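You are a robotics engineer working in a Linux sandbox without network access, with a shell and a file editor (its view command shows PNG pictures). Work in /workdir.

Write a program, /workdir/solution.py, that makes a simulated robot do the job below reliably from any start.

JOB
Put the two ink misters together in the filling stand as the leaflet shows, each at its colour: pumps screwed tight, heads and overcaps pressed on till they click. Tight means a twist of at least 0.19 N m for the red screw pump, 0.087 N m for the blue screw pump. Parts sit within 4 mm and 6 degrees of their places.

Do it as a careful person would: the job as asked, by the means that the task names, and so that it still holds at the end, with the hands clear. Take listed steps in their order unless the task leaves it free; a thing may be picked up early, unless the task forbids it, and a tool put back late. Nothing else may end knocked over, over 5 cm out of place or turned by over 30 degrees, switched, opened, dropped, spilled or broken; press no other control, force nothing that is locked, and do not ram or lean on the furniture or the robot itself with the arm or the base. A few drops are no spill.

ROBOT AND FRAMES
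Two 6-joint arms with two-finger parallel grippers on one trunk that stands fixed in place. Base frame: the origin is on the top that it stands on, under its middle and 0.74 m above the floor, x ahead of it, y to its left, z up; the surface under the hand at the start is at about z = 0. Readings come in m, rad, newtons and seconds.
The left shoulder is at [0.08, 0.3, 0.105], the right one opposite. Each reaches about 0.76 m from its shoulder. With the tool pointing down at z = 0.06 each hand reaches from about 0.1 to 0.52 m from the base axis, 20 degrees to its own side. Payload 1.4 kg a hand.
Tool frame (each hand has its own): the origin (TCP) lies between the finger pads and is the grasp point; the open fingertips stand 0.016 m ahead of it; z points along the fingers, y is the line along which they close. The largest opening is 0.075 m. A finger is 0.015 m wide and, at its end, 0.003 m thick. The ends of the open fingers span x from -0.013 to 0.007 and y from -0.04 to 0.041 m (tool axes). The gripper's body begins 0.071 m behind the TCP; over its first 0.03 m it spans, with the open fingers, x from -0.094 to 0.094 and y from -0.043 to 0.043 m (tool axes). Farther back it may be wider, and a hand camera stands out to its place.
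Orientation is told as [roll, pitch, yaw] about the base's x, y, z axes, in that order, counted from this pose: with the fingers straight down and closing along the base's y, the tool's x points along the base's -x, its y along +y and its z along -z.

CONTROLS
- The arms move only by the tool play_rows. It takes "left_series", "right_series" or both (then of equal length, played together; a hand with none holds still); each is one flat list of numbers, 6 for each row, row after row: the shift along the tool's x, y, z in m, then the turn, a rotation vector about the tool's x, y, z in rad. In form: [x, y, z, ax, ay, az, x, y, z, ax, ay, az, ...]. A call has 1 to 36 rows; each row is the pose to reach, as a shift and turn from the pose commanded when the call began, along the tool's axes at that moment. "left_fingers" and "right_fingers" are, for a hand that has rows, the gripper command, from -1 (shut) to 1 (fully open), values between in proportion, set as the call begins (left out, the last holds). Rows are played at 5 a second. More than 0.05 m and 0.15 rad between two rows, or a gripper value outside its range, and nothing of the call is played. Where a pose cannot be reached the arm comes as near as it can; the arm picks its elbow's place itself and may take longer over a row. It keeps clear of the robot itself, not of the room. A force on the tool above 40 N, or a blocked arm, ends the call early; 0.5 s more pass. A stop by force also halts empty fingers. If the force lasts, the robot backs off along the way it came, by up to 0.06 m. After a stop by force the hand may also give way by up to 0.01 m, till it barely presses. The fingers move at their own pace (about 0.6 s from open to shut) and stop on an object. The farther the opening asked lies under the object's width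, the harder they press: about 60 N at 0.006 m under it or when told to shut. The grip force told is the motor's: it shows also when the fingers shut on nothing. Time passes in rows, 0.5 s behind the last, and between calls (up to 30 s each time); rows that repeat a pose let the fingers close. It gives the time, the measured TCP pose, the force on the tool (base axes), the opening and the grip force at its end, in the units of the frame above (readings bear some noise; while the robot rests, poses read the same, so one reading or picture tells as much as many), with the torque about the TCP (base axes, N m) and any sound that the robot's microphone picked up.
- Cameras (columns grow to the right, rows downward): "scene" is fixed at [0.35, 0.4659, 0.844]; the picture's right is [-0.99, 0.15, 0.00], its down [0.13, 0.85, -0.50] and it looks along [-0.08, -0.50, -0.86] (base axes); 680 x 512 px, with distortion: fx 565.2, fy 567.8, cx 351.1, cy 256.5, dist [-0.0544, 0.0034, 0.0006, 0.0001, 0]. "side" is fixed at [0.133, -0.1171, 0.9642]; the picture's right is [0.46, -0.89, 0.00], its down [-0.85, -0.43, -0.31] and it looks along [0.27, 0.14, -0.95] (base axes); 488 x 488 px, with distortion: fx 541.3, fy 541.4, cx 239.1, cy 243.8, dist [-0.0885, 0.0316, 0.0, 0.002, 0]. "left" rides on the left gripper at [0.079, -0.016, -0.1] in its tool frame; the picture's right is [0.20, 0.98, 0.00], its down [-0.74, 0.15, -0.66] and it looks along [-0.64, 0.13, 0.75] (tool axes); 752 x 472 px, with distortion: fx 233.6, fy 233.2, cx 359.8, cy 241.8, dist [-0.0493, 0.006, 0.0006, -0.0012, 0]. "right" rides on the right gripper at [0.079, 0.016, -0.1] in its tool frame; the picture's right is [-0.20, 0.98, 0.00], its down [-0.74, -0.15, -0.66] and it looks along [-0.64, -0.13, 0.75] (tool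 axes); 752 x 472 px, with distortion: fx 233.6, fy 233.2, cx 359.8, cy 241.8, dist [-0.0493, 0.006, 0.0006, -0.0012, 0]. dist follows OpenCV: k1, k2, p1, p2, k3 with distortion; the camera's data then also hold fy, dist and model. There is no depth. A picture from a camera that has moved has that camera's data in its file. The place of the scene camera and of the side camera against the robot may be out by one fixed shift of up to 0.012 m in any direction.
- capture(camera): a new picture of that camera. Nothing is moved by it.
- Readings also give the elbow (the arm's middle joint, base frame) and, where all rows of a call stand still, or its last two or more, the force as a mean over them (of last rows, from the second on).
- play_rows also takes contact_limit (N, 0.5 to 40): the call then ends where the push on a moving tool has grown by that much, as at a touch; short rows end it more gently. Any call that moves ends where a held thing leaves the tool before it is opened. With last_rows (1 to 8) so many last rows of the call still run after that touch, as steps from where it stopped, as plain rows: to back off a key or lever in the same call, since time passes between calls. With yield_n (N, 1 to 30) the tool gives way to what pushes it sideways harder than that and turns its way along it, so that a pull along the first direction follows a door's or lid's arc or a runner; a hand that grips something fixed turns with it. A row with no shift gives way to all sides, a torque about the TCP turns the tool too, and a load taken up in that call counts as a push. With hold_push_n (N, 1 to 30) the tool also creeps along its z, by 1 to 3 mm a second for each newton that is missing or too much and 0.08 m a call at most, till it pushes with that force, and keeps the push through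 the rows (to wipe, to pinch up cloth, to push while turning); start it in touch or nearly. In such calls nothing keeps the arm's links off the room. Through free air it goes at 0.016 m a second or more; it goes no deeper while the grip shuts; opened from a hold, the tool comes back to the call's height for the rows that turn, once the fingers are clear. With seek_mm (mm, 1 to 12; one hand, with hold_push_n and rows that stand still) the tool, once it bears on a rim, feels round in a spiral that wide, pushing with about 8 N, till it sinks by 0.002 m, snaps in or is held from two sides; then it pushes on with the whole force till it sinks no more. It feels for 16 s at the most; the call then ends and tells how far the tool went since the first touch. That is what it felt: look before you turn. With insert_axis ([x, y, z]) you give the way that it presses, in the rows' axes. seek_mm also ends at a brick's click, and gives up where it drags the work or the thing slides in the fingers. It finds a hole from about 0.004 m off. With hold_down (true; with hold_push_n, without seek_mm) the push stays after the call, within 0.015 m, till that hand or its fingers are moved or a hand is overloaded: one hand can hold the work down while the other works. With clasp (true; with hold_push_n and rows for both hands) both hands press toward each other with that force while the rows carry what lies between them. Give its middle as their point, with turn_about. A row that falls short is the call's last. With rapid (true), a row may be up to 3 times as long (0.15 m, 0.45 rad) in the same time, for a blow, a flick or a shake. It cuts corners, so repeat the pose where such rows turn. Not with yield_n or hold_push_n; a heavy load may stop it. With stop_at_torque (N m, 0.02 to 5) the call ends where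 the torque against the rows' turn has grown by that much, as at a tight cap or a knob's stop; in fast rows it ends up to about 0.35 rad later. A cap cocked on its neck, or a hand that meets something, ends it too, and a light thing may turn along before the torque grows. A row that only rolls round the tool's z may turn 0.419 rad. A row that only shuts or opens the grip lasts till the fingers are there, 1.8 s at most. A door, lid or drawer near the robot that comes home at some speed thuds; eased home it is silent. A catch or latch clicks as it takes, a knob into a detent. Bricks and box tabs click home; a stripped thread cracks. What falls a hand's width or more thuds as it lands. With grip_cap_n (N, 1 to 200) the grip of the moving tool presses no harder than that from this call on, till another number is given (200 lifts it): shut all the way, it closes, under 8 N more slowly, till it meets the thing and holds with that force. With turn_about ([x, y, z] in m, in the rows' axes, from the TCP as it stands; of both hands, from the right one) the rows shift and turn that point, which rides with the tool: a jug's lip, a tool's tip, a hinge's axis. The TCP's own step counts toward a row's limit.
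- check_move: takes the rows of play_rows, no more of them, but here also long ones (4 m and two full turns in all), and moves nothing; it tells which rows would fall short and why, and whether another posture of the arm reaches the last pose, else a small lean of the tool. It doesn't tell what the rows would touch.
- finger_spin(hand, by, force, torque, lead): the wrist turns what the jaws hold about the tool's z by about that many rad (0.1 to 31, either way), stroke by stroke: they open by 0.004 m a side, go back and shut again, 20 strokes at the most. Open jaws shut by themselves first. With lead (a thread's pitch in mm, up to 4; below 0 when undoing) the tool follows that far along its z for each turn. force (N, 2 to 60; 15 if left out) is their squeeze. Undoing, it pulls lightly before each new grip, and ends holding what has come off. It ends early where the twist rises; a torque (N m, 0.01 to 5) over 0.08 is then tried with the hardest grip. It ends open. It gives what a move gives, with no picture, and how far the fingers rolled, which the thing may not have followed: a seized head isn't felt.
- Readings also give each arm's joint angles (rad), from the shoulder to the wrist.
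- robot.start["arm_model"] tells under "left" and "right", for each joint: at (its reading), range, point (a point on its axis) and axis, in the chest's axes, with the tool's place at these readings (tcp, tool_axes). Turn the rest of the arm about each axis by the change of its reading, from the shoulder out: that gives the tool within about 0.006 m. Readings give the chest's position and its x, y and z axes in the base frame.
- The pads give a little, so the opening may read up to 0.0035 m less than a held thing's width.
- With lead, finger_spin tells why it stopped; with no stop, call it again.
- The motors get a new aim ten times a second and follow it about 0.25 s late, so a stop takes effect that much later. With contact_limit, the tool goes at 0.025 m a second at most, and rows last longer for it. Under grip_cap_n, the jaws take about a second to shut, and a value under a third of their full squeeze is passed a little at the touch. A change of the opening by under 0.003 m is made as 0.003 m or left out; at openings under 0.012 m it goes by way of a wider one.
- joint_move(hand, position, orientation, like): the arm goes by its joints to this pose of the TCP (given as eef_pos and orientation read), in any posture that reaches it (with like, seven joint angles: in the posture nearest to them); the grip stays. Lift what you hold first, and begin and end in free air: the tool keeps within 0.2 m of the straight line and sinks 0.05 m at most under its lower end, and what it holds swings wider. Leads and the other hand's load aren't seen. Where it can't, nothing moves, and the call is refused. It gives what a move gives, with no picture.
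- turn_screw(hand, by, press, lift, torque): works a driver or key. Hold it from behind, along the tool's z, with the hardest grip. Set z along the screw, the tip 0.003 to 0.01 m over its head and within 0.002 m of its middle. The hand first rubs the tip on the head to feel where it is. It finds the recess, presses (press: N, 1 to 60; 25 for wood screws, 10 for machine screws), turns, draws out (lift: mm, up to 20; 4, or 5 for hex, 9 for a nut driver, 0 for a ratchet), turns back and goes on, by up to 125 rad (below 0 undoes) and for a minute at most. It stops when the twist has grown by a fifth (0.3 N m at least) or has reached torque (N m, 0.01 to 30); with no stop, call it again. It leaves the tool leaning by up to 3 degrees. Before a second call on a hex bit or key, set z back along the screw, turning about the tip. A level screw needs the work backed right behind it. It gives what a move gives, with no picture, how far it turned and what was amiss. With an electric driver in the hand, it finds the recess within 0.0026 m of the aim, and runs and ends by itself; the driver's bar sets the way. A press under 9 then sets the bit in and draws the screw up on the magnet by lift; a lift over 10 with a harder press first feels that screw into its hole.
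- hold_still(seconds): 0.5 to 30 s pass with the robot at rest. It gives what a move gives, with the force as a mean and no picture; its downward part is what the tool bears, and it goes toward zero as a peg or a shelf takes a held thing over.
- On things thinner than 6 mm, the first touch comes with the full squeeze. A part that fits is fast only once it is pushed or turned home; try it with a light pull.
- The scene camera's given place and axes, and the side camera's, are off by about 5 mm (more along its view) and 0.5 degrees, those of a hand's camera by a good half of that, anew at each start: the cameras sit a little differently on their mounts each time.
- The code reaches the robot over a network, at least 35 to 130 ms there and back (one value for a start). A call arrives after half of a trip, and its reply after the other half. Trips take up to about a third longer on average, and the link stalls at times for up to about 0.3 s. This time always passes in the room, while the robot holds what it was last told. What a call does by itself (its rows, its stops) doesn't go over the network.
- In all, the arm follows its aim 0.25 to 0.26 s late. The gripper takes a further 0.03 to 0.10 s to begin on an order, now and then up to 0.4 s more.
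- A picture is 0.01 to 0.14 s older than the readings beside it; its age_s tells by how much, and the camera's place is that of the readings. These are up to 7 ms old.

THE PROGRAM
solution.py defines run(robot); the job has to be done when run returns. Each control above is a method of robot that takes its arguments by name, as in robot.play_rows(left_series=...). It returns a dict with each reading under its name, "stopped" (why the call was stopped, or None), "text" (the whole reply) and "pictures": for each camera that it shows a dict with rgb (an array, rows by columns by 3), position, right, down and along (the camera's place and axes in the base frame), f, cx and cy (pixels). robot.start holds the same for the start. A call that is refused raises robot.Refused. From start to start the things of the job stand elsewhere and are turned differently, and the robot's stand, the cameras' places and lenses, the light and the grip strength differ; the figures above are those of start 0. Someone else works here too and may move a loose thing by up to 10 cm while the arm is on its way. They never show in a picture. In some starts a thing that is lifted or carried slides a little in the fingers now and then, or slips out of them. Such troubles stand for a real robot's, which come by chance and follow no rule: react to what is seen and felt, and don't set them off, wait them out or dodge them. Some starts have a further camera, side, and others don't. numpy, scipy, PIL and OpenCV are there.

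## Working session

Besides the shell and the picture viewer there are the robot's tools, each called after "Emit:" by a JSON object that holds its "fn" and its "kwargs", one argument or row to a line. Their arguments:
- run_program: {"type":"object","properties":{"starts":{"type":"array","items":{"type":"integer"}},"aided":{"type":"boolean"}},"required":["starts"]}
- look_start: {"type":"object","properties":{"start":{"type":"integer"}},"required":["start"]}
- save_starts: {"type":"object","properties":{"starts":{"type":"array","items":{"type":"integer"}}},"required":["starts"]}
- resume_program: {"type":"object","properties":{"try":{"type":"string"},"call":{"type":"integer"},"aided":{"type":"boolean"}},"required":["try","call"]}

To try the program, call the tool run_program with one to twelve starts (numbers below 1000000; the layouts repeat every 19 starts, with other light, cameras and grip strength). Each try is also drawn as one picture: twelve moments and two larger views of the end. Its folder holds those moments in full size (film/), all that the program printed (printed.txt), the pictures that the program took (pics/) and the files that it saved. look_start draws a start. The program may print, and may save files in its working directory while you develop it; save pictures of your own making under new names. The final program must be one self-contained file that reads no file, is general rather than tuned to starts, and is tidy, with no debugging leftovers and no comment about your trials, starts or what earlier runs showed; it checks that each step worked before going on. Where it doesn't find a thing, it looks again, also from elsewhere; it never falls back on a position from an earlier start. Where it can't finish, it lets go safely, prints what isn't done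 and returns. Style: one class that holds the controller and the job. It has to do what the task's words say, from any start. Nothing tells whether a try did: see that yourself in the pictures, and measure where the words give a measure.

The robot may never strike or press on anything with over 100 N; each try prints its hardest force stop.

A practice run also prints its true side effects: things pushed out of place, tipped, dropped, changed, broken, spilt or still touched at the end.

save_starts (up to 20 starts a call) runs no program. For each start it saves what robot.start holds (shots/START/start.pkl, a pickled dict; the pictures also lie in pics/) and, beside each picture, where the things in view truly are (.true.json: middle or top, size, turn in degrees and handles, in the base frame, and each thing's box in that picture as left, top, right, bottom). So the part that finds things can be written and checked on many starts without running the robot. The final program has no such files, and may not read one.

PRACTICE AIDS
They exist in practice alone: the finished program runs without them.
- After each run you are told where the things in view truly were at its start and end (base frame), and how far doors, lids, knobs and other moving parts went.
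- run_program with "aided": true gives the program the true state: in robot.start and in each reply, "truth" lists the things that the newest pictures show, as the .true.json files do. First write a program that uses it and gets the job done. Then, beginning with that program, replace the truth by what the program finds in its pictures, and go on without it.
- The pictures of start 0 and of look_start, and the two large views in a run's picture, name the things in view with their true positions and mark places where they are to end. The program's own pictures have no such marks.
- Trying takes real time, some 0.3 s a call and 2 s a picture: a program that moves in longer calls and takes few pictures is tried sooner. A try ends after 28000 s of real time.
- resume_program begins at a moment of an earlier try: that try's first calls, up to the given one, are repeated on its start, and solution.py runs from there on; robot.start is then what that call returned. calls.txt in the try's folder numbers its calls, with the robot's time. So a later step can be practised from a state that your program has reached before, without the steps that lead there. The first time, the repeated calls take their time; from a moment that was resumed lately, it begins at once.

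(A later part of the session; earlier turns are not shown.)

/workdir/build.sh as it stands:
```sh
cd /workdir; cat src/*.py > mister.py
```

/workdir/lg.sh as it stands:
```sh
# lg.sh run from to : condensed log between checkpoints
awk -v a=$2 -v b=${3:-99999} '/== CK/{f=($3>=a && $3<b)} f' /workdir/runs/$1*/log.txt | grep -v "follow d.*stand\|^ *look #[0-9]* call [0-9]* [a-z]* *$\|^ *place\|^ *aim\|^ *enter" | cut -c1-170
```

```bash
cd /workdir && sh lg.sh 086_start1005 185 240 | cut -c1-150 | head -70
```

```text
== CK 201 t=484 real 443 blue pump
pick blue_pump
 grip 202 right 0.043 p [ 262.8 -350.   163.9] l2 F [-0.5  0.   0.3] Mz -0.04 op 43.0 g0
 fly 203 left . p [269.1 371.5 171.3] l10 F [ 2.1 -0.1  1.1] Mz 0.05 op 46.2 g0
 fly 204 right . p [ 372.2 -154.2  186.7] l20 F [-1.6 -0.9 -1.4] Mz 0.06 op 43.0 g0
 follow d [ 0.6 -0.3  0. ] sup 0.88 blue pump [ 380.7 -147.1   82. ] t0.0 TRUE [ 380.1 -146.9   82.5] t0 y-90
 glide 206 err [ 0.2  0.1 -5.1] p [ 378.2 -147.2  130.4] l20 F [-0.1 -0.3  0.8] Mz -0.01 op 43.0 g0
 follow d [0. 0. 0.] sup 0.88 blue pump [ 380.7 -147.    82. ] t0.0 TRUE [ 380.1 -146.9   82.5] t0 y-90
 glide 209 err [-2.9 -1.1 -4.1] p [ 375.2 -148.8   97.9] l19 F [-1.1  0.9  3. ] Mz -0.02 op 43.0 g0
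 follow d [ 0.  -0.2 -0. ] sup 0.86 blue pump [ 380.7 -147.2   82. ] t0.0 TRUE [ 380.1 -146.9   82.5] t0 y-90
 glide 211 err [-0.5 -0.3  3.1] p [ 377.4 -148.2  105.1] l20 F [ 1.   1.2 -1.2] Mz 0.0 op 43.0 g0
 follow d [0.  0.1 0. ] sup 0.89 blue pump [ 380.7 -147.1   82. ] t0.0 TRUE [ 380.1 -146.9   82.5] t0 y-90
 glide 213 err [ 0.6 -1.  -4.1] p [ 378.2 -149.2   98. ] l19 F [-1.5 -0.7 -1. ] Mz 0.01 op 43.0 g0
 follow d [-0.  -0.1  0. ] sup 0.89 blue pump [ 380.7 -147.2   82. ] t0.0 TRUE [ 380.1 -146.9   82.5] t0 y-90
 glide 215 err [-0.2  0.5  3.4] p [ 377.9 -147.9  105.4] l21 F [ 1.   0.4 -0.2] Mz -0.01 op 43.0 g0
 follow d [-0.   0.1  0. ] sup 0.88 blue pump [ 380.7 -147.1   82. ] t0.0 TRUE [ 380.1 -146.9   82.5] t0 y-90
 glide 217 err [ 0.3  0.8 -0.9] p [ 377.7 -147.5  101. ] l20 F [1.1 0.5 0.6] Mz 0.02 op 43.0 g0
!!  the fingers don't come to the blue pump
recover
 push 218 right . 0 p [ 377.9 -148.2  101.3] l20 F [0.9 0.3 0.8] Mz -0.05 op 43.0 g0
 grip 219 right 0.043 p [ 377.9 -148.2  101.3] l20 F [-0.2  0.1 -0.2] Mz -0.02 op 43.0 g0
 glide 220 err [ 0.4 -0.1  0.2] p [ 378.2 -148.3  187.1] l20 F [-1.6 -0.7 -2.6] Mz -0.02 op 43.0 g0
== CK 220 t=515 real 464 blue pump
look_at [ 380.7 -147.1   94.2]
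 fly 221 right . p [ 378.  -154.3  147.8] l33 F [ 1.9 -0.1  0.9] Mz -0.05 op 43.0 g0
found blue pump [ 380.6 -147.    82. ] t0.0 TRUE [ 380.1 -146.9   82.5] t0 y-90
pick blue_pump
 grip 223 right 0.035 p [ 378.5 -154.4  148.2] l33 F [1.8 0.9 1.5] Mz -0.05 op 35.0 g0
 fly 224 right . p [ 373.8 -151.3  177.2] l28 F [ 0.2 -1.1 -0.2] Mz 0.02 op 35.0 g0
 follow d [0.2 0.2 0. ] sup 0.85 blue pump [ 380.8 -146.8   82. ] t0.0 TRUE [ 380.1 -146.9   82.5] t0 y-90
 glide 226 err [ 1.  -1.2  2.4] p [ 377.3 -149.5  138.3] l30 F [2.6 1.2 0.9] Mz 0.03 op 35.0 g0
 follow d [ 0.1 -0.1  0. ] sup 0.85 blue pump [ 380.9 -147.    82. ] t0.0 TRUE [ 380.1 -146.9   82.5] t0 y-90
 glide 230 err [-0.6  0.3 -2.3] p [ 376.2 -148.6   99.1] l30 F [ 0.1 -0.5  0.6] Mz -0.02 op 35.0 g0
 follow d [-0.1  0.   0. ] sup 0.81 blue pump [ 380.8 -147.    82. ] t0.0 TRUE [ 380.1 -146.9   82.5] t0 y-90
 grip 232 right 0 18 p [ 376.1 -147.8   98. ] l30 F [-1.4 -0.7  1.7] Mz 0.0 op 25.8 g15
 glide 234 err [ 1.1  1.4 -1.2] p [ 377.2 -146.4  185.1] l30 F [-2.  -1.  -1.7] Mz -0.02 op 25.8 g14
== CK 234 t=549 real 488 blue pump
put
 fly 235 right . p [213.4  86.3 199.6] l31 F [ 0.  -2.3 -1.4] Mz -0.04 op 25.8 g15
   hold sup 0.83 /41 blue pump [215.7  90.3 183.5] t0.7 TRUE [216.3  90.  183.5] t1 y-41
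   follow d [-0.1  0.1  0. ] sup 0.80 blue bottle [213.3  92.7  12. ] t0.0 TRUE [213.1  93.1  12. ] t0 y-146
   glide 237 err [ 0.7 -0.1  0.6] p [211.5  87.6 183.7] l31 F [1.4 2.3 1.6] Mz 0.01 op 25.8 g15
   hold sup 0.85 /40 blue pump [211.7  92.2 166. ] t0.6 TRUE [212.3  93.  166.5] t1 y-41
   follow d [ 0.  -0.1  0. ] sup 0.79 blue bottle [213.4  92.6  12. ] t0.0 TRUE [213.1  93.1  12. ] t0 y-146
  swing 242 right [36.   0.4 70.8] 0.01405 p [211.8  90.2 168.3] l28 F [-0.4 -0.6  0.1] Mz -0.03 op 25.8 g14
   hold sup 0.85 /40 blue pump [212.6  94.1 152.2] t1.4 TRUE [212.3  94.  152.5] t1 y-40
   follow d [0.1 0.  0. ] sup 0.80 blue bottle [213.4  92.6  12. ] t0.0 TRUE [213.1  93.1  12. ] t0 y-146
   glide 245 err [-0.3 -0.  -0.4] p [213.6  88.1 119.5] l31 F [1.2 2.  0.8] Mz -0.03 op 25.8 g15
   hold sup 0.75 /28 blue pump [215.2  92.7 103.3] t0.7 TRUE [215.3  93.  103.5] t1 y-40
   follow d [0.  0.1 0. ] sup 0.81 blue bottle [213.5  92.7  12. ] t0.0 TRUE [213.1  93.1  12. ] t0 y-146
  swing 249 right [ 4.3  0.1 16.2] 0.01031 p [213.4  88.9 113.9] l30 F [-1.1 -2.1  1.5] Mz -0.01 op 25.8 g15
  push 250 right . 7 p [211.3  89.1 113.2] l30 F [ 0.7 -0.1  8.4] Mz 0.01 op 25.8 g15
  push 251 right . 0 p [213.1  89.5 114.7] l30 F [-0.4 -0.6  1.4] Mz 0.02 op 25.8 g15
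  tug
   swing 253 right [ 4.3  0.1 16.2] -0.008 p [213.4  89.1 120.5] l31 F [-0.3  0.  -0.9] Mz 0.01 op 25.8 g16
   hold sup 0.76 /27 blue pump [215.   93.3 104.5] t0.9 TRUE [215.3  94.  104.5] t1 y-40
   follow d [0.1 0.3 0. ] sup 0.80 blue bottle [213.5  93.   12. ] t0.0 TRUE [214.1  93.1  12. ] t0 y-146
   hold sup 0.78 /28 blue pump [214.5  93.4 103.3] t0.8 TRUE [214.3  94.  103.5] t1 y-40
   follow d [ 0. -0.  0.] sup 0.81 blue bottle [213.6  93.   12. ] t0.0 TRUE [214.1  93.1  12. ] t0 y-146
   hold sup 0.79 /28 blue pump [215.7  93.5 103.1] t0.8 TRUE [215.3  94.  103.5] t1 y-40
   follow d [-0. -0.  0.] sup 0.81 blue bottle [213.5  92.9  12. ] t0.1 TRUE [214.1  93.1  12. ] t0 y-146
  swing 262 right [ 4.2  0.2 16.3] 0.01008 p [215.   89.7 114. ] l30 F [-0.3 -3.   1.6] Mz 0.0 op 25.8 g16
  push 263 right . 7 p [213.5  89.3 112.9] l30 F [0.4 0.1 9.3] Mz 0.0 op 25.8 g15
  push 264 right . 0 p [213.7  90.4 114.1] l30 F [-1.  -0.1  1.7] Mz 0.02 op 25.8 g14
  tug
   swing 266 right [ 4.2  0.2 16.3] -0.008 p [214.5  89.7 122.8] l31 F [0.5 1.2 0.5] Mz 0.03 op 25.8 g15
   hold sup 0.82 /34 blue pump [215.8  94.5 106.8] t1.3 TRUE [216.3  95.  106.5] t1 y-40
   follow d [0.1 0.5 0. ] sup 0.80 blue bottle [213.7  93.5  12. ] t0.1 TRUE [214.1  94.1  12. ] t0 y-146
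   hold sup 0.78 /28 blue pump [214.7  92.1 103.3] t0.8 TRUE [214.3  92.  103.5] t1 y-40
   follow d [-0.  -0.1  0. ] sup 0.80 blue bottle [213.7  93.4  12. ] t0.1 TRUE [214.1  94.1  12. ] t0 y-146
```

View /workdir/runs/086_start1014/film.png

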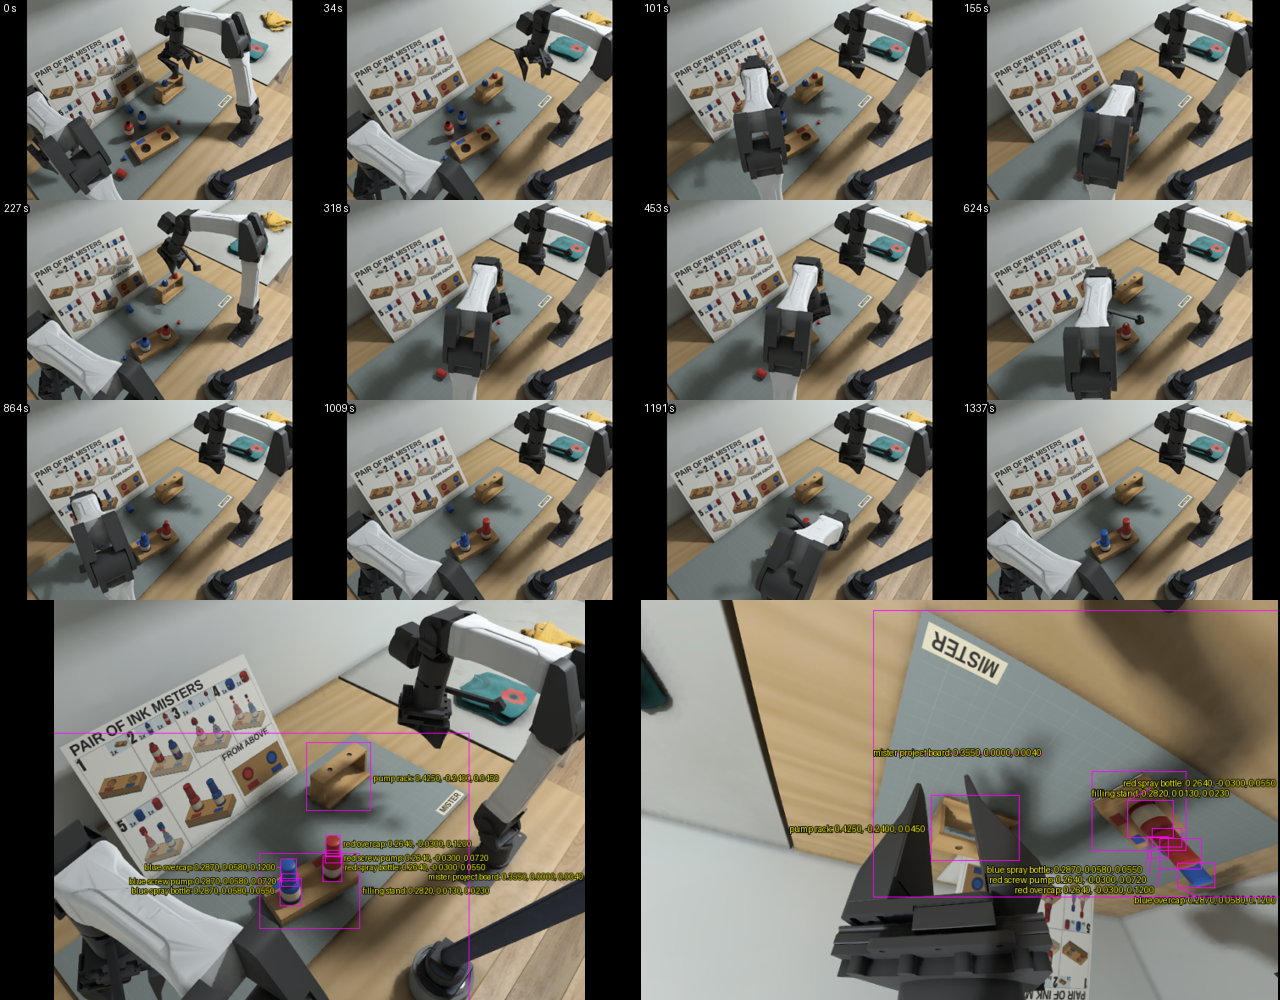

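```bash
cd /workdir && sh lg.sh 086_start1014 490 | cut -c1-150 | grep -v "follow d.*bottle" | head -100
```

```text
== CK 495 t=1211 real 1049 blue cap
put
 fly 496 left . p [276.7  56.5 173. ] l51 F [-0.9 -2.3  0.8] Mz 0.01 op 24.1 g8
   hold sup 0.74 /44 blue cap [283.3  58.2 151.5] t0.9 TRUE [284.   58.1 150.5] t3 y-169
   glide 498 err [-0.1 -0.8  1.5] p [274.5  57.1 156.1] l50 F [ 0.  -1.   0.5] Mz -0.02 op 24.1 g8
   hold sup 0.78 /43 blue cap [281.7  59.3 133.4] t1.4 TRUE [282.3  60.1 131.5] t4 y-168
  swing 501 left [-11.9  -0.3  19.1] 0.01341 p [275.3  56.  140.5] l50 F [ 0.4  1.  -0.1] Mz -0.02 op 24.1 g8
   hold sup 0.82 /41 blue cap [282.   58.2 119.5] t1.6 TRUE [283.3  58.1 117.5] t4 y-168
   hold sup 0.80 /42 blue cap [281.6  57.7 117.4] t1.3 TRUE [282.3  58.1 115.5] t4 y-169
  swing 506 left [-11.7  -0.3  19. ] 0.0144 p [278.6  55.2 133.8] l52 F [0.  2.2 4. ] Mz -0.01 op 24.1 g8
  swing 508 left [-11.7  -0.3  19. ] -0.008 p [276.1  55.5 137.9] l51 F [ 0.3 -2.1  0.6] Mz 0.04 op 24.1 g8
   hold sup 0.79 /42 blue cap [283.1  57.3 116.7] t0.9 TRUE [284.   57.1 115.5] t3 y-168
   hold sup 0.80 /43 blue cap [280.8  56.9 117.4] t1.2 TRUE [282.3  57.1 115.5] t4 y-169
  swing 512 left [-11.9  -0.5  18.9] 0.0144 p [277.5  54.7 133.8] l53 F [-0.6  2.3  4.5] Mz 0.02 op 24.1 g8
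  swing 514 left [-11.9  -0.5  18.9] -0.008 p [275.2  54.7 138.3] l51 F [-0.7 -1.4 -1.1] Mz -0.02 op 24.1 g9
   hold sup 0.79 /42 blue cap [282.4  57.1 117.1] t1.2 TRUE [283.   57.1 115.5] t3 y-168
   hold sup 0.78 /43 blue cap [282.9  57.2 117.2] t1.2 TRUE [284.3  57.1 115.5] t4 y-169
  swing 518 left [-12.2  -0.5  18.8] 0.01425 p [279.5  54.8 133.8] l52 F [-1.5  1.7  4.4] Mz 0.03 op 24.1 g9
  swing 520 left [-12.2  -0.5  18.8] -0.008 p [277.5  55.2 137.4] l51 F [ 0.3 -1.7 -0.7] Mz 0.0 op 24.1 g8
   hold sup 0.78 /42 blue cap [284.3  56.9 116.2] t1.0 TRUE [285.   57.1 114.5] t3 y-169
   hold sup 0.81 /44 blue cap [282.1  55.7 117.1] t1.2 TRUE [283.3  56.1 115.5] t4 y-169
  swing 524 left [-11.7  -0.1  18.7] 0.01406 p [279.   54.  133.5] l53 F [-0.8  1.6  2.8] Mz 0.01 op 24.1 g8
  swing 526 left [-11.7  -0.1  18.7] -0.008 p [276.7  54.  136.8] l51 F [ 0.2 -0.1 -0.4] Mz 0.01 op 24.1 g8
   hold sup 0.83 /42 blue cap [283.3  55.9 115.6] t0.9 TRUE [284.   56.1 114.5] t3 y-169
   hold sup 0.80 /42 blue cap [282.8  57.1 117.3] t1.2 TRUE [283.3  57.1 115.5] t4 y-169
   hold sup 0.80 /42 blue cap [282.4  58.8 116.9] t1.3 TRUE [283.3  59.1 115.5] t4 y-169
  swing 532 left [-11.5  -0.5  19. ] 0.01393 p [277.5  56.9 128.2] l51 F [0.8 1.5 1.5] Mz 0.01 op 24.1 g8
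 release
  grip 534 left 0.0415 p [277.2  56.5 125.6] l51 F [0.1 1.  0.4] Mz 0.01 op 41.1 g0
  glide 535 err [-0.7  0.9  2.3] p [276.5  57.5 173. ] l50 F [ 0.5  0.2 -1.4] Mz 0.02 op 41.1 g0
 inspect sup 0.62/37 blue cap [284.7  59.2 107.3] t1.8 TRUE [282.2  57.9 105.5] t0 y-169 
!!  the blue cap isn't seen on its place
recover
== CK 536 t=1299 real 1143 blue cap
look_at [284.5  58.8 122.7]
 fly 537 left . p [282.3  67.2 177. ] l33 F [ 1.9 -2.   1.4] Mz -0.01 op 41.1 g0
found blue cap [281.7  58.2 105. ] t0.2 TRUE [282.2  57.9 105.5] t0 y-169
press_home blue_cap
 grip 539 left 0 20 p [283.4  66.6 177.5] l34 F [-0.1 -1.2  0.3] Mz 0.02 op 0.0 g8
 fly 540 left . p [281.5  61.5 183.6] l21 F [-1.3  2.6 -1.8] Mz -0.02 op 0.0 g8
  glide 542 err [0.6 1.1 1.2] p [281.6  59.9 160.7] l23 F [ 1.4 -1.   1.9] Mz 0.0 op 0.0 g7
 swing 545 left [ 7.  0. 16.] 0.01017 p [282.5  56.9 153.4] l21 F [-1.   1.3  1.8] Mz -0.01 op 0.0 g7
 push 546 left . 10 p [281.5  56.8 151.8] l21 F [-0.1 -0.9 12.3] Mz 0.04 op 0.0 g8
 push 547 left . 16 p [280.5  57.1 150.6] l21 F [-0.8 -0.4 18.6] Mz -0.02 op 0.0 g7
  [548 play_rows] None ['heard: snap']
 push 548 left . 22 p [278.7  58.7 145.8] l20 F [-1.  -0.1 21.9] Mz 0.0 op 0.0 g7
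 push 549 left . 0 p [282.8  57.3 152.2] l21 F [-0.4  0.8  1.2] Mz -0.03 op 0.0 g7
 glide 550 err [0.2 0.6 1.1] p [283.   57.9 183.5] l22 F [-2.5  1.4 -1.8] Mz 0.01 op 0.0 g7
 grip 551 left 0.05 p [283.2  57.7 183.5] l22 F [-0.8  0.8 -1.8] Mz -0.02 op 49.6 g0
 inspect sup 0.85/46 blue cap [281.4  58.5 104.6] t0.0 TRUE [282.2  57.9 104.5] t0 y-169 
recover
fly 553 left . p [259.7 356.6 166. ] l1 F [ 1.9 -0.6  1.5] Mz -0.01 op 49.6 g0
```

```bash
cd /workdir && sh build.sh && cp mister.py solution.py && cp mister.py cand_v87.py && cp -r src src_v87 && python3 -m pyflakes solution.py 2>&1 | head; python3 -c "import ast;ast.parse(open('solution.py').read())" && md5sum solution.py && grep -n "open(\|import\|/workdir" solution.py
```

```text
python3.13: No module named pyflakes
4ef6d3c9e7efec2d050fd445d971f847  solution.py
2:from contextlib import suppress
3:from itertools import product
4:from types import SimpleNamespace as Record
6:import cv2
7:import numpy as np
8:from scipy.spatial import ConvexHull
```

Emit:
{"fn": "run_program", "kwargs": {
  "starts": [66,67,68,69,70,71,72,73,74,75],
  "aided": false
}}

```text
start 66: the program ran to its end; ended at 1714 s after 619 calls; force stops 0; side effects: none; picture: runs/087_start66/film.png
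truly, at the start (base frame, m): filling stand middle [0.313, 0.097, 0.023], turned -91.0 degrees; red spray bottle middle [0.391, 0.104, 0.051], turned 129.0 degrees; blue spray bottle middle [0.307, 0.303, 0.051], turned -154.0 degrees; red screw pump middle [0.407, -0.179, 0.066], turned -91.0 degrees; red spray head middle [0.363, -0.009, 0.015], turned 111.0 degrees; red overcap middle [0.37, 0.279, 0.021], turned 38.0 degrees; blue screw pump middle [0.408, -0.113, 0.066], turned -91.0 degrees; blue spray head middle [0.378, 0.162, 0.015], turned 37.0 degrees; blue overcap middle [0.439, 0.02, 0.021], turned 102.0 degrees; pump rack middle [0.408, -0.146, 0.045], turned -91.0 degrees; mister project board middle [0.343, 0.096, 0.004], turned -91.0 degrees; mister leaflet middle [0.625, 0.1, 0.133], turned -90.0 degrees; folded teal t-shirt middle [0.326, -0.704, 0.01], turned -91.0 degrees; folded teal t-shirt middle [0.321, -0.709, 0.03], turned -89.0 degrees
truly, at the end (base frame, m): filling stand middle [0.313, 0.097, 0.023], turned -92.0 degrees; red spray bottle middle [0.324, 0.143, 0.055], turned -47.0 degrees; blue spray bottle middle [0.319, 0.051, 0.055], turned -13.0 degrees; red screw pump middle [0.324, 0.143, 0.072], turned 143.0 degrees; red overcap middle [0.324, 0.143, 0.12], turned -174.0 degrees; blue screw pump middle [0.319, 0.051, 0.072], turned 111.0 degrees; blue overcap middle [0.319, 0.051, 0.12], turned -159.0 degrees; pump rack middle [0.408, -0.146, 0.045], turned -91.0 degrees; mister project board middle [0.343, 0.096, 0.004], turned -91.0 degrees; folded teal t-shirt middle [0.321, -0.709, 0.03], turned -89.0 degrees; folded teal t-shirt middle [0.326, -0.704, 0.01], turned -91.0 degrees; mister leaflet middle [0.625, 0.1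, 0.133], turned -90.0 degrees
Both misters are put together.

start 67: the program ran to its end; ended at 1265 s after 477 calls; force stops 0; side effects: none; picture: runs/087_start67/film.png
truly, at the start (base frame, m): filling stand middle [0.284, 0.056, 0.023], turned 180.0 degrees; red spray bottle middle [0.463, 0.097, 0.051], turned -146.0 degrees; blue spray bottle middle [0.353, 0.249, 0.051], turned -33.0 degrees; red screw pump middle [0.425, -0.173, 0.066], turned -90.0 degrees; red spray head middle [0.337, -0.016, 0.015], turned -5.0 degrees; red overcap middle [0.381, 0.304, 0.021], turned -34.0 degrees; blue screw pump middle [0.425, -0.107, 0.066], turned -90.0 degrees; blue spray head middle [0.284, 0.234, 0.015], turned -177.0 degrees; blue overcap middle [0.406, 0.041, 0.021], turned 153.0 degrees; pump rack middle [0.425, -0.14, 0.045], turned -90.0 degrees; mister project board middle [0.355, 0.1, 0.004], turned -90.0 degrees; mister leaflet middle [0.625, 0.1, 0.133], turned -90.0 degrees; folded teal t-shirt middle [0.326, -0.704, 0.01], turned -91.0 degrees; folded teal t-shirt middle [0.321, -0.709, 0.03], turned -89.0 degrees
truly, at the end (base frame, m): filling stand middle [0.284, 0.056, 0.023], turned 180.0 degrees; red spray bottle middle [0.33, 0.047, 0.055], turned 29.0 degrees; blue spray bottle middle [0.24, 0.047, 0.055], turned 104.0 degrees; red screw pump middle [0.33, 0.047, 0.072], turned 126.0 degrees; red overcap middle [0.33, 0.047, 0.12], turned 102.0 degrees; blue screw pump middle [0.24, 0.047, 0.072], turned 127.0 degrees; blue spray head middle [0.24, 0.047, 0.121], turned -166.0 degrees; blue overcap middle [0.24, 0.047, 0.12], turned 143.0 degrees; pump rack middle [0.425, -0.14, 0.045], turned -90.0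 degrees; mister project board middle [0.355, 0.1, 0.004], turned -90.0 degrees; folded teal t-shirt middle [0.321, -0.709, 0.03], turned -89.0 degrees; folded teal t-shirt middle [0.326, -0.704, 0.01], turned -91.0 degrees; mister leaflet middle [0.625, 0.1, 0.133], turned -90.0 degrees
Both misters are put together.

start 68: the program ran to its end; ended at 1270 s after 499 calls; force stops 0; side effects: none; picture: runs/087_start68/film.png
truly, at the start (base frame, m): filling stand middle [0.267, -0.051, 0.023], turned -91.0 degrees; red spray bottle middle [0.418, -0.02, 0.051], turned -4.0 degrees; blue spray bottle middle [0.395, 0.1, 0.051], turned -74.0 degrees; red screw pump middle [0.363, -0.325, 0.066], turned -91.0 degrees; red spray head middle [0.263, -0.236, 0.015], turned 25.0 degrees; red overcap middle [0.312, 0.134, 0.021], turned -29.0 degrees; blue screw pump middle [0.364, -0.259, 0.066], turned -91.0 degrees; blue spray head middle [0.317, -0.022, 0.015], turned -88.0 degrees; blue overcap middle [0.357, -0.097, 0.021], turned -59.0 degrees; pump rack middle [0.364, -0.292, 0.045], turned -91.0 degrees; mister project board middle [0.297, -0.051, 0.004], turned -91.0 degrees; mister leaflet middle [0.581, -0.05, 0.133], turned -89.0 degrees
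truly, at the end (base frame, m): filling stand middle [0.267, -0.051, 0.023], turned -91.0 degrees; red spray bottle middle [0.277, -0.007, 0.055], turned -166.0 degrees; blue spray bottle middle [0.275, -0.095, 0.055], turned 88.0 degrees; red screw pump middle [0.277, -0.007, 0.072], turned -173.0 degrees; red spray head middle [0.277, -0.007, 0.121], turned 26.0 degrees; red overcap middle [0.277, -0.007, 0.12], turned 90.0 degrees; blue screw pump middle [0.275, -0.095, 0.072], turned 131.0 degrees; blue spray head middle [0.275, -0.095, 0.121], turned 81.0 degrees; blue overcap middle [0.275, -0.095, 0.12], turned 168.0 degrees; pump rack middle [0.364, -0.292, 0.045], turned -91.0 degrees; mister project board middle [0.297, -0.051, 0.004], turned -91.0 degrees; mister leaflet middle [0.581, -0.05, 0.133], turned -89.0 degrees
Both misters are put together.

start 69: the program ran to its end; ended at 1281 s after 492 calls; force stops 0; side effects: none; picture: runs/087_start69/film.png
truly, at the start (base frame, m): filling stand middle [0.294, 0.094, 0.023], turned -20.0 degrees; red spray bottle middle [0.439, 0.13, 0.051], turned -59.0 degrees; blue spray bottle middle [0.415, 0.356, 0.051], turned 101.0 degrees; red screw pump middle [0.425, -0.123, 0.066], turned -90.0 degrees; red spray head middle [0.346, -0.001, 0.015], turned -10.0 degrees; red overcap middle [0.348, 0.306, 0.021], turned -67.0 degrees; blue screw pump middle [0.425, -0.057, 0.066], turned -90.0 degrees; blue spray head middle [0.345, 0.201, 0.015], turned -63.0 degrees; blue overcap middle [0.432, 0.016, 0.021], turned 178.0 degrees; mister project board middle [0.355, 0.15, 0.004], turned -90.0 degrees; pump rack middle [0.425, -0.09, 0.045], turned -90.0 degrees; mister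 leaflet middle [0.625, 0.15, 0.133], turned -90.0 degrees; folded teal t-shirt middle [0.326, -0.654, 0.01], turned -91.0 degrees; folded teal t-shirt middle [0.321, -0.659, 0.03], turned -89.0 degrees
truly, at the end (base frame, m): filling stand middle [0.294, 0.094, 0.023], turned -20.0 degrees; red spray bottle middle [0.256, 0.116, 0.055], turned 108.0 degrees; blue spray bottle middle [0.34, 0.085, 0.055], turned -125.0 degrees; red screw pump middle [0.256, 0.116, 0.072], turned 124.0 degrees; red spray head middle [0.256, 0.116, 0.121], turned 59.0 degrees; red overcap middle [0.256, 0.116, 0.12], turned 92.0 degrees; blue screw pump middle [0.34, 0.085, 0.072], turned 118.0 degrees; blue spray head middle [0.34, 0.085, 0.121], turned -54.0 degrees; blue overcap middle [0.34, 0.085, 0.12], turned -131.0 degrees; mister project board middle [0.355, 0.15, 0.004], turned -90.0 degrees; folded teal t-shirt middle [0.321, -0.659, 0.03], turned -89.0 degrees; pump rack middle [0.425, -0.09, 0.045], turned -90.0 degrees; folded teal t-shirt middle [0.326, -0.654, 0.01], turned -91.0 degrees; mister leaflet middle [0.625, 0.15, 0.133], turned -90.0 degrees
Both misters are put together.

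start 70: the program ran to its end; ended at 1654 s after 579 calls; force stops 0; side effects: none; picture: runs/087_start70/film.png
truly, at the start (base frame, m): filling stand middle [0.325, 0.0, 0.023], turned -90.0 degrees; red spray bottle middle [0.411, 0.027, 0.051], turned 167.0 degrees; blue spray bottle middle [0.411, 0.187, 0.051], turned 114.0 degrees; red screw pump middle [0.425, -0.273, 0.066], turned -90.0 degrees; red spray head middle [0.362, -0.131, 0.015], turned -5.0 degrees; red overcap middle [0.331, 0.185, 0.021], turned -92.0 degrees; blue screw pump middle [0.425, -0.207, 0.066], turned -90.0 degrees; blue spray head middle [0.29, 0.14, 0.015], turned 35.0 degrees; blue overcap middle [0.379, -0.051, 0.021], turned -85.0 degrees; pump rack middle [0.425, -0.24, 0.045], turned -90.0 degrees; mister project board middle [0.355, 0.0, 0.004], turned -90.0 degrees; mister leaflet middle [0.632, 0.06, 0.133], turned -90.0 degrees
truly, at the end (base frame, m): filling stand middle [0.325, 0.0, 0.023], turned -90.0 degrees; red spray bottle middle [0.334, 0.045, 0.055], turned -13.0 degrees; blue spray bottle middle [0.333, -0.044, 0.055], turned -91.0 degrees; red screw pump middle [0.334, 0.045, 0.072], turned 142.0 degrees; red spray head middle [0.334, 0.045, 0.121], turned 64.0 degrees; red overcap middle [0.334, 0.045, 0.12], turned 107.0 degrees; blue screw pump middle [0.333, -0.044, 0.072], turned 128.0 degrees; blue spray head middle [0.333, -0.044, 0.121], turned -11.0 degrees; blue overcap middle [0.333, -0.044, 0.12], turned -86.0 degrees; pump rack middle [0.426, -0.24, 0.045], turned -90.0 degrees; mister project board middle [0.355, 0.0, 0.004], turned -90.0 degrees
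Both misters are put together.

start 71: the program ran to its end; ended at 2099 s after 911 calls; force stops 0; side effects: none; picture: runs/087_start71/film.png
truly, at the start (base frame, m): filling stand middle [0.242, 0.02, 0.023], turned 88.0 degrees; red spray bottle middle [0.243, 0.262, 0.051], turned 116.0 degrees; blue spray bottle middle [0.423, 0.203, 0.051], turned 156.0 degrees; red screw pump middle [0.375, -0.223, 0.066], turned -90.0 degrees; red spray head middle [0.244, -0.128, 0.015], turned 93.0 degrees; red overcap middle [0.304, 0.265, 0.021], turned -5.0 degrees; blue screw pump middle [0.375, -0.157, 0.066], turned -90.0 degrees; blue spray head middle [0.309, 0.207, 0.015], turned -62.0 degrees; blue overcap middle [0.392, -0.076, 0.021], turned -6.0 degrees; pump rack middle [0.375, -0.19, 0.045], turned -90.0 degrees; mister project board middle [0.305, 0.05, 0.004], turned -90.0 degrees; mister leaflet middle [0.575, 0.05, 0.133], turned -90.0 degrees
truly, at the end (base frame, m): filling stand middle [0.242, 0.02, 0.023], turned 88.0 degrees; red spray bottle middle [0.232, -0.023, 0.055], turned -149.0 degrees; blue spray bottle middle [0.237, 0.064, 0.055], turned -61.0 degrees; red screw pump middle [0.232, -0.023, 0.072], turned 127.0 degrees; red overcap middle [0.232, -0.023, 0.12], turned 134.0 degrees; blue screw pump middle [0.237, 0.064, 0.072], turned 132.0 degrees; blue spray head middle [0.237, 0.064, 0.121], turned -64.0 degrees; blue overcap middle [0.392, -0.076, 0.021], turned -6.0 degrees; pump rack middle [0.376, -0.19, 0.045], turned -90.0 degrees; mister project board middle [0.305, 0.05, 0.004], turned -90.0 degrees; folded teal t-shirt middle [0.271, -0.759, 0.03], turned -89.0 degrees; folded teal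 t-shirt middle [0.276, -0.754, 0.01], turned -91.0 degrees; mister leaflet middle [0.575, 0.05, 0.133], turned -90.0 degrees
Stopped, since there is no room to get at the blue cap. Not done: blue cap.

start 72: the program ran to its end; ended at 1328 s after 508 calls; force stops 0; side effects: none; picture: runs/087_start72/film.png
truly, at the start (base frame, m): filling stand middle [0.325, 0.0, 0.023], turned -90.0 degrees; red spray bottle middle [0.455, -0.01, 0.051], turned -104.0 degrees; blue spray bottle middle [0.378, 0.177, 0.051], turned 146.0 degrees; red screw pump middle [0.425, -0.273, 0.066], turned -90.0 degrees; red spray head middle [0.344, -0.14, 0.015], turned 100.0 degrees; red overcap middle [0.335, 0.2, 0.024], turned -90.0 degrees; blue screw pump middle [0.425, -0.207, 0.066], turned -90.0 degrees; blue spray head middle [0.304, 0.107, 0.015], turned -134.0 degrees; blue overcap middle [0.467, -0.074, 0.021], turned 84.0 degrees; pump rack middle [0.425, -0.24, 0.045], turned -90.0 degrees; mister project board middle [0.355, 0.0, 0.004], turned -90.0 degrees; mister leaflet middle [0.625, 0.0, 0.133], turned -90.0 degrees
truly, at the end (base frame, m): filling stand middle [0.325, 0.0, 0.023], turned -90.0 degrees; red spray bottle middle [0.334, 0.044, 0.055], turned 129.0 degrees; blue spray bottle middle [0.334, -0.045, 0.055], turned -91.0 degrees; red screw pump middle [0.334, 0.044, 0.072], turned 138.0 degrees; red spray head middle [0.334, 0.044, 0.121], turned 81.0 degrees; red overcap middle [0.334, 0.044, 0.12], turned -71.0 degrees; blue screw pump middle [0.334, -0.045, 0.072], turned 74.0 degrees; blue overcap middle [0.334, -0.045, 0.12], turned -154.0 degrees; pump rack middle [0.425, -0.24, 0.045], turned -90.0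 degrees; mister project board middle [0.355, 0.0, 0.004], turned -90.0 degrees
Both misters are put together.

start 73: the program ran to its end; ended at 1056 s after 436 calls; force stops 0; side effects: none; picture: runs/087_start73/film.png
truly, at the start (base frame, m): filling stand middle [0.236, 0.049, 0.023], turned -27.0 degrees; red spray bottle middle [0.297, 0.267, 0.051], turned 71.0 degrees; blue spray bottle middle [0.369, 0.194, 0.051], turned -146.0 degrees; red screw pump middle [0.361, -0.188, 0.066], turned -90.0 degrees; red spray head middle [0.232, -0.091, 0.015], turned 46.0 degrees; red overcap middle [0.27, 0.284, 0.024], turned -90.0 degrees; blue screw pump middle [0.361, -0.122, 0.066], turned -90.0 degrees; blue spray head middle [0.293, 0.221, 0.015], turned -98.0 degrees; blue overcap middle [0.377, 0.029, 0.021], turned 132.0 degrees; pump rack middle [0.361, -0.155, 0.045], turned -90.0 degrees; mister leaflet middle [0.581, 0.108, 0.133], turned -89.0 degrees; mister project board middle [0.291, 0.084, 0.004], turned -90.0 degrees; folded teal t-shirt middle [0.276, -0.704, 0.01], turned -91.0 degrees; folded teal t-shirt middle [0.271, -0.709, 0.03], turned -89.0 degrees
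truly, at the end (base frame, m): filling stand middle [0.236, 0.049, 0.023], turned -27.0 degrees; red spray bottle middle [0.198, 0.076, 0.055], turned -157.0 degrees; blue spray bottle middle [0.281, 0.036, 0.055], turned 6.0 degrees; red screw pump middle [0.198, 0.076, 0.072], turned 145.0 degrees; red spray head middle [0.198, 0.076, 0.121], turned 52.0 degrees; red overcap middle [0.198, 0.076, 0.12], turned -111.0 degrees; blue screw pump middle [0.281, 0.036, 0.072], turned 114.0 degrees; blue spray head middle [0.281, 0.036, 0.121], turned -98.0 degrees; blue overcap middle [0.281, 0.036, 0.12], turned 56.0 degrees; pump rack middle [0.361, -0.155, 0.045], turned -90.0 degrees; mister project board middle [0.291, 0.084, 0.004], turned -90.0 degrees; folded teal t-shirt middle [0.271, -0.709, 0.03], turned -89.0 degrees; folded teal t-shirt middle [0.276, -0.704, 0.01], turned -91.0 degrees; mister leaflet middle [0.581, 0.108, 0.133], turned -89.0 degrees
Both misters are put together.

start 74: the program ran to its end; ended at 1281 s after 498 calls; force stops 0; side effects: none; picture: runs/087_start74/film.png
truly, at the start (base frame, m): filling stand middle [0.255, 0.089, 0.023], turned 176.0 degrees; red spray bottle middle [0.423, 0.078, 0.051], turned 14.0 degrees; blue spray bottle middle [0.383, 0.02, 0.051], turned -166.0 degrees; red screw pump middle [0.375, -0.223, 0.066], turned -90.0 degrees; red spray head middle [0.268, -0.124, 0.015], turned 155.0 degrees; red overcap middle [0.327, 0.215, 0.021], turned 149.0 degrees; blue screw pump middle [0.375, -0.157, 0.066], turned -90.0 degrees; blue spray head middle [0.275, 0.18, 0.015], turned -90.0 degrees; blue overcap middle [0.353, -0.086, 0.021], turned -178.0 degrees; pump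 rack middle [0.375, -0.19, 0.045], turned -90.0 degrees; mister project board middle [0.305, 0.05, 0.004], turned -90.0 degrees; mister leaflet middle [0.575, 0.05, 0.133], turned -90.0 degrees
truly, at the end (base frame, m): filling stand middle [0.255, 0.089, 0.023], turned 176.0 degrees; red spray bottle middle [0.3, 0.077, 0.055], turned -158.0 degrees; blue spray bottle middle [0.209, 0.083, 0.055], turned 38.0 degrees; red screw pump middle [0.3, 0.077, 0.072], turned 147.0 degrees; red spray head middle [0.3, 0.077, 0.121], turned 172.0 degrees; red overcap middle [0.3, 0.077, 0.12], turned 65.0 degrees; blue screw pump middle [0.209, 0.083, 0.072], turned 135.0 degrees; blue spray head middle [0.209, 0.083, 0.121], turned -110.0 degrees; blue overcap middle [0.209, 0.083, 0.12], turned -97.0 degrees; pump rack middle [0.375, -0.19, 0.045], turned -90.0 degrees; mister project board middle [0.305, 0.05, 0.004], turned -90.0 degrees; folded teal t-shirt middle [0.271, -0.759, 0.03], turned -89.0 degrees; folded teal t-shirt middle [0.276, -0.754, 0.01], turned -91.0 degrees; mister leaflet middle [0.575, 0.05, 0.133], turned -90.0 degrees
Both misters are put together.

start 75: the program ran to its end; ended at 1461 s after 548 calls; force stops 0; side effects: none; picture: runs/087_start75/film.png
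truly, at the start (base frame, m): filling stand middle [0.325, 0.05, 0.023], turned -90.0 degrees; red spray bottle middle [0.391, 0.275, 0.051], turned -30.0 degrees; blue spray bottle middle [0.392, 0.031, 0.051], turned -172.0 degrees; red screw pump middle [0.425, -0.223, 0.066], turned -90.0 degrees; red spray head middle [0.348, -0.069, 0.015], turned -94.0 degrees; red overcap middle [0.344, 0.205, 0.021], turned -153.0 degrees; blue screw pump middle [0.425, -0.157, 0.066], turned -90.0 degrees; blue spray head middle [0.33, 0.16, 0.015], turned 116.0 degrees; blue overcap middle [0.394, -0.022, 0.021], turned 43.0 degrees; pump rack middle [0.425, -0.19, 0.045], turned -90.0 degrees; mister project board middle [0.355, 0.05, 0.004], turned -90.0 degrees; mister leaflet middle [0.625, 0.05, 0.133], turned -90.0 degrees
truly, at the end (base frame, m): filling stand middle [0.325, 0.05, 0.023], turned -90.0 degrees; red spray bottle middle [0.334, 0.094, 0.055], turned -2.0 degrees; blue spray bottle middle [0.332, 0.006, 0.055], turned -43.0 degrees; red screw pump middle [0.334, 0.094, 0.072], turned 9.0 degrees; red spray head middle [0.334, 0.094, 0.121], turned -75.0 degrees; red overcap middle [0.334, 0.094, 0.12], turned -136.0 degrees; blue screw pump middle [0.332, 0.006, 0.072], turned 127.0 degrees; blue spray head middle [0.332, 0.006, 0.121], turned 144.0 degrees; blue overcap middle [0.332, 0.006, 0.12], turned 176.0 degrees; pump rack middle [0.425, -0.19, 0.045], turned -90.0 degrees; mister project board middle [0.355, 0.05, 0.004], turned -90.0 degrees; folded teal t-shirt middle [0.321, -0.759, 0.03], turned -89.0 degrees; folded teal t-shirt middle [0.326, -0.754, 0.01], turned -91.0 degrees
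Both misters are put together.
```

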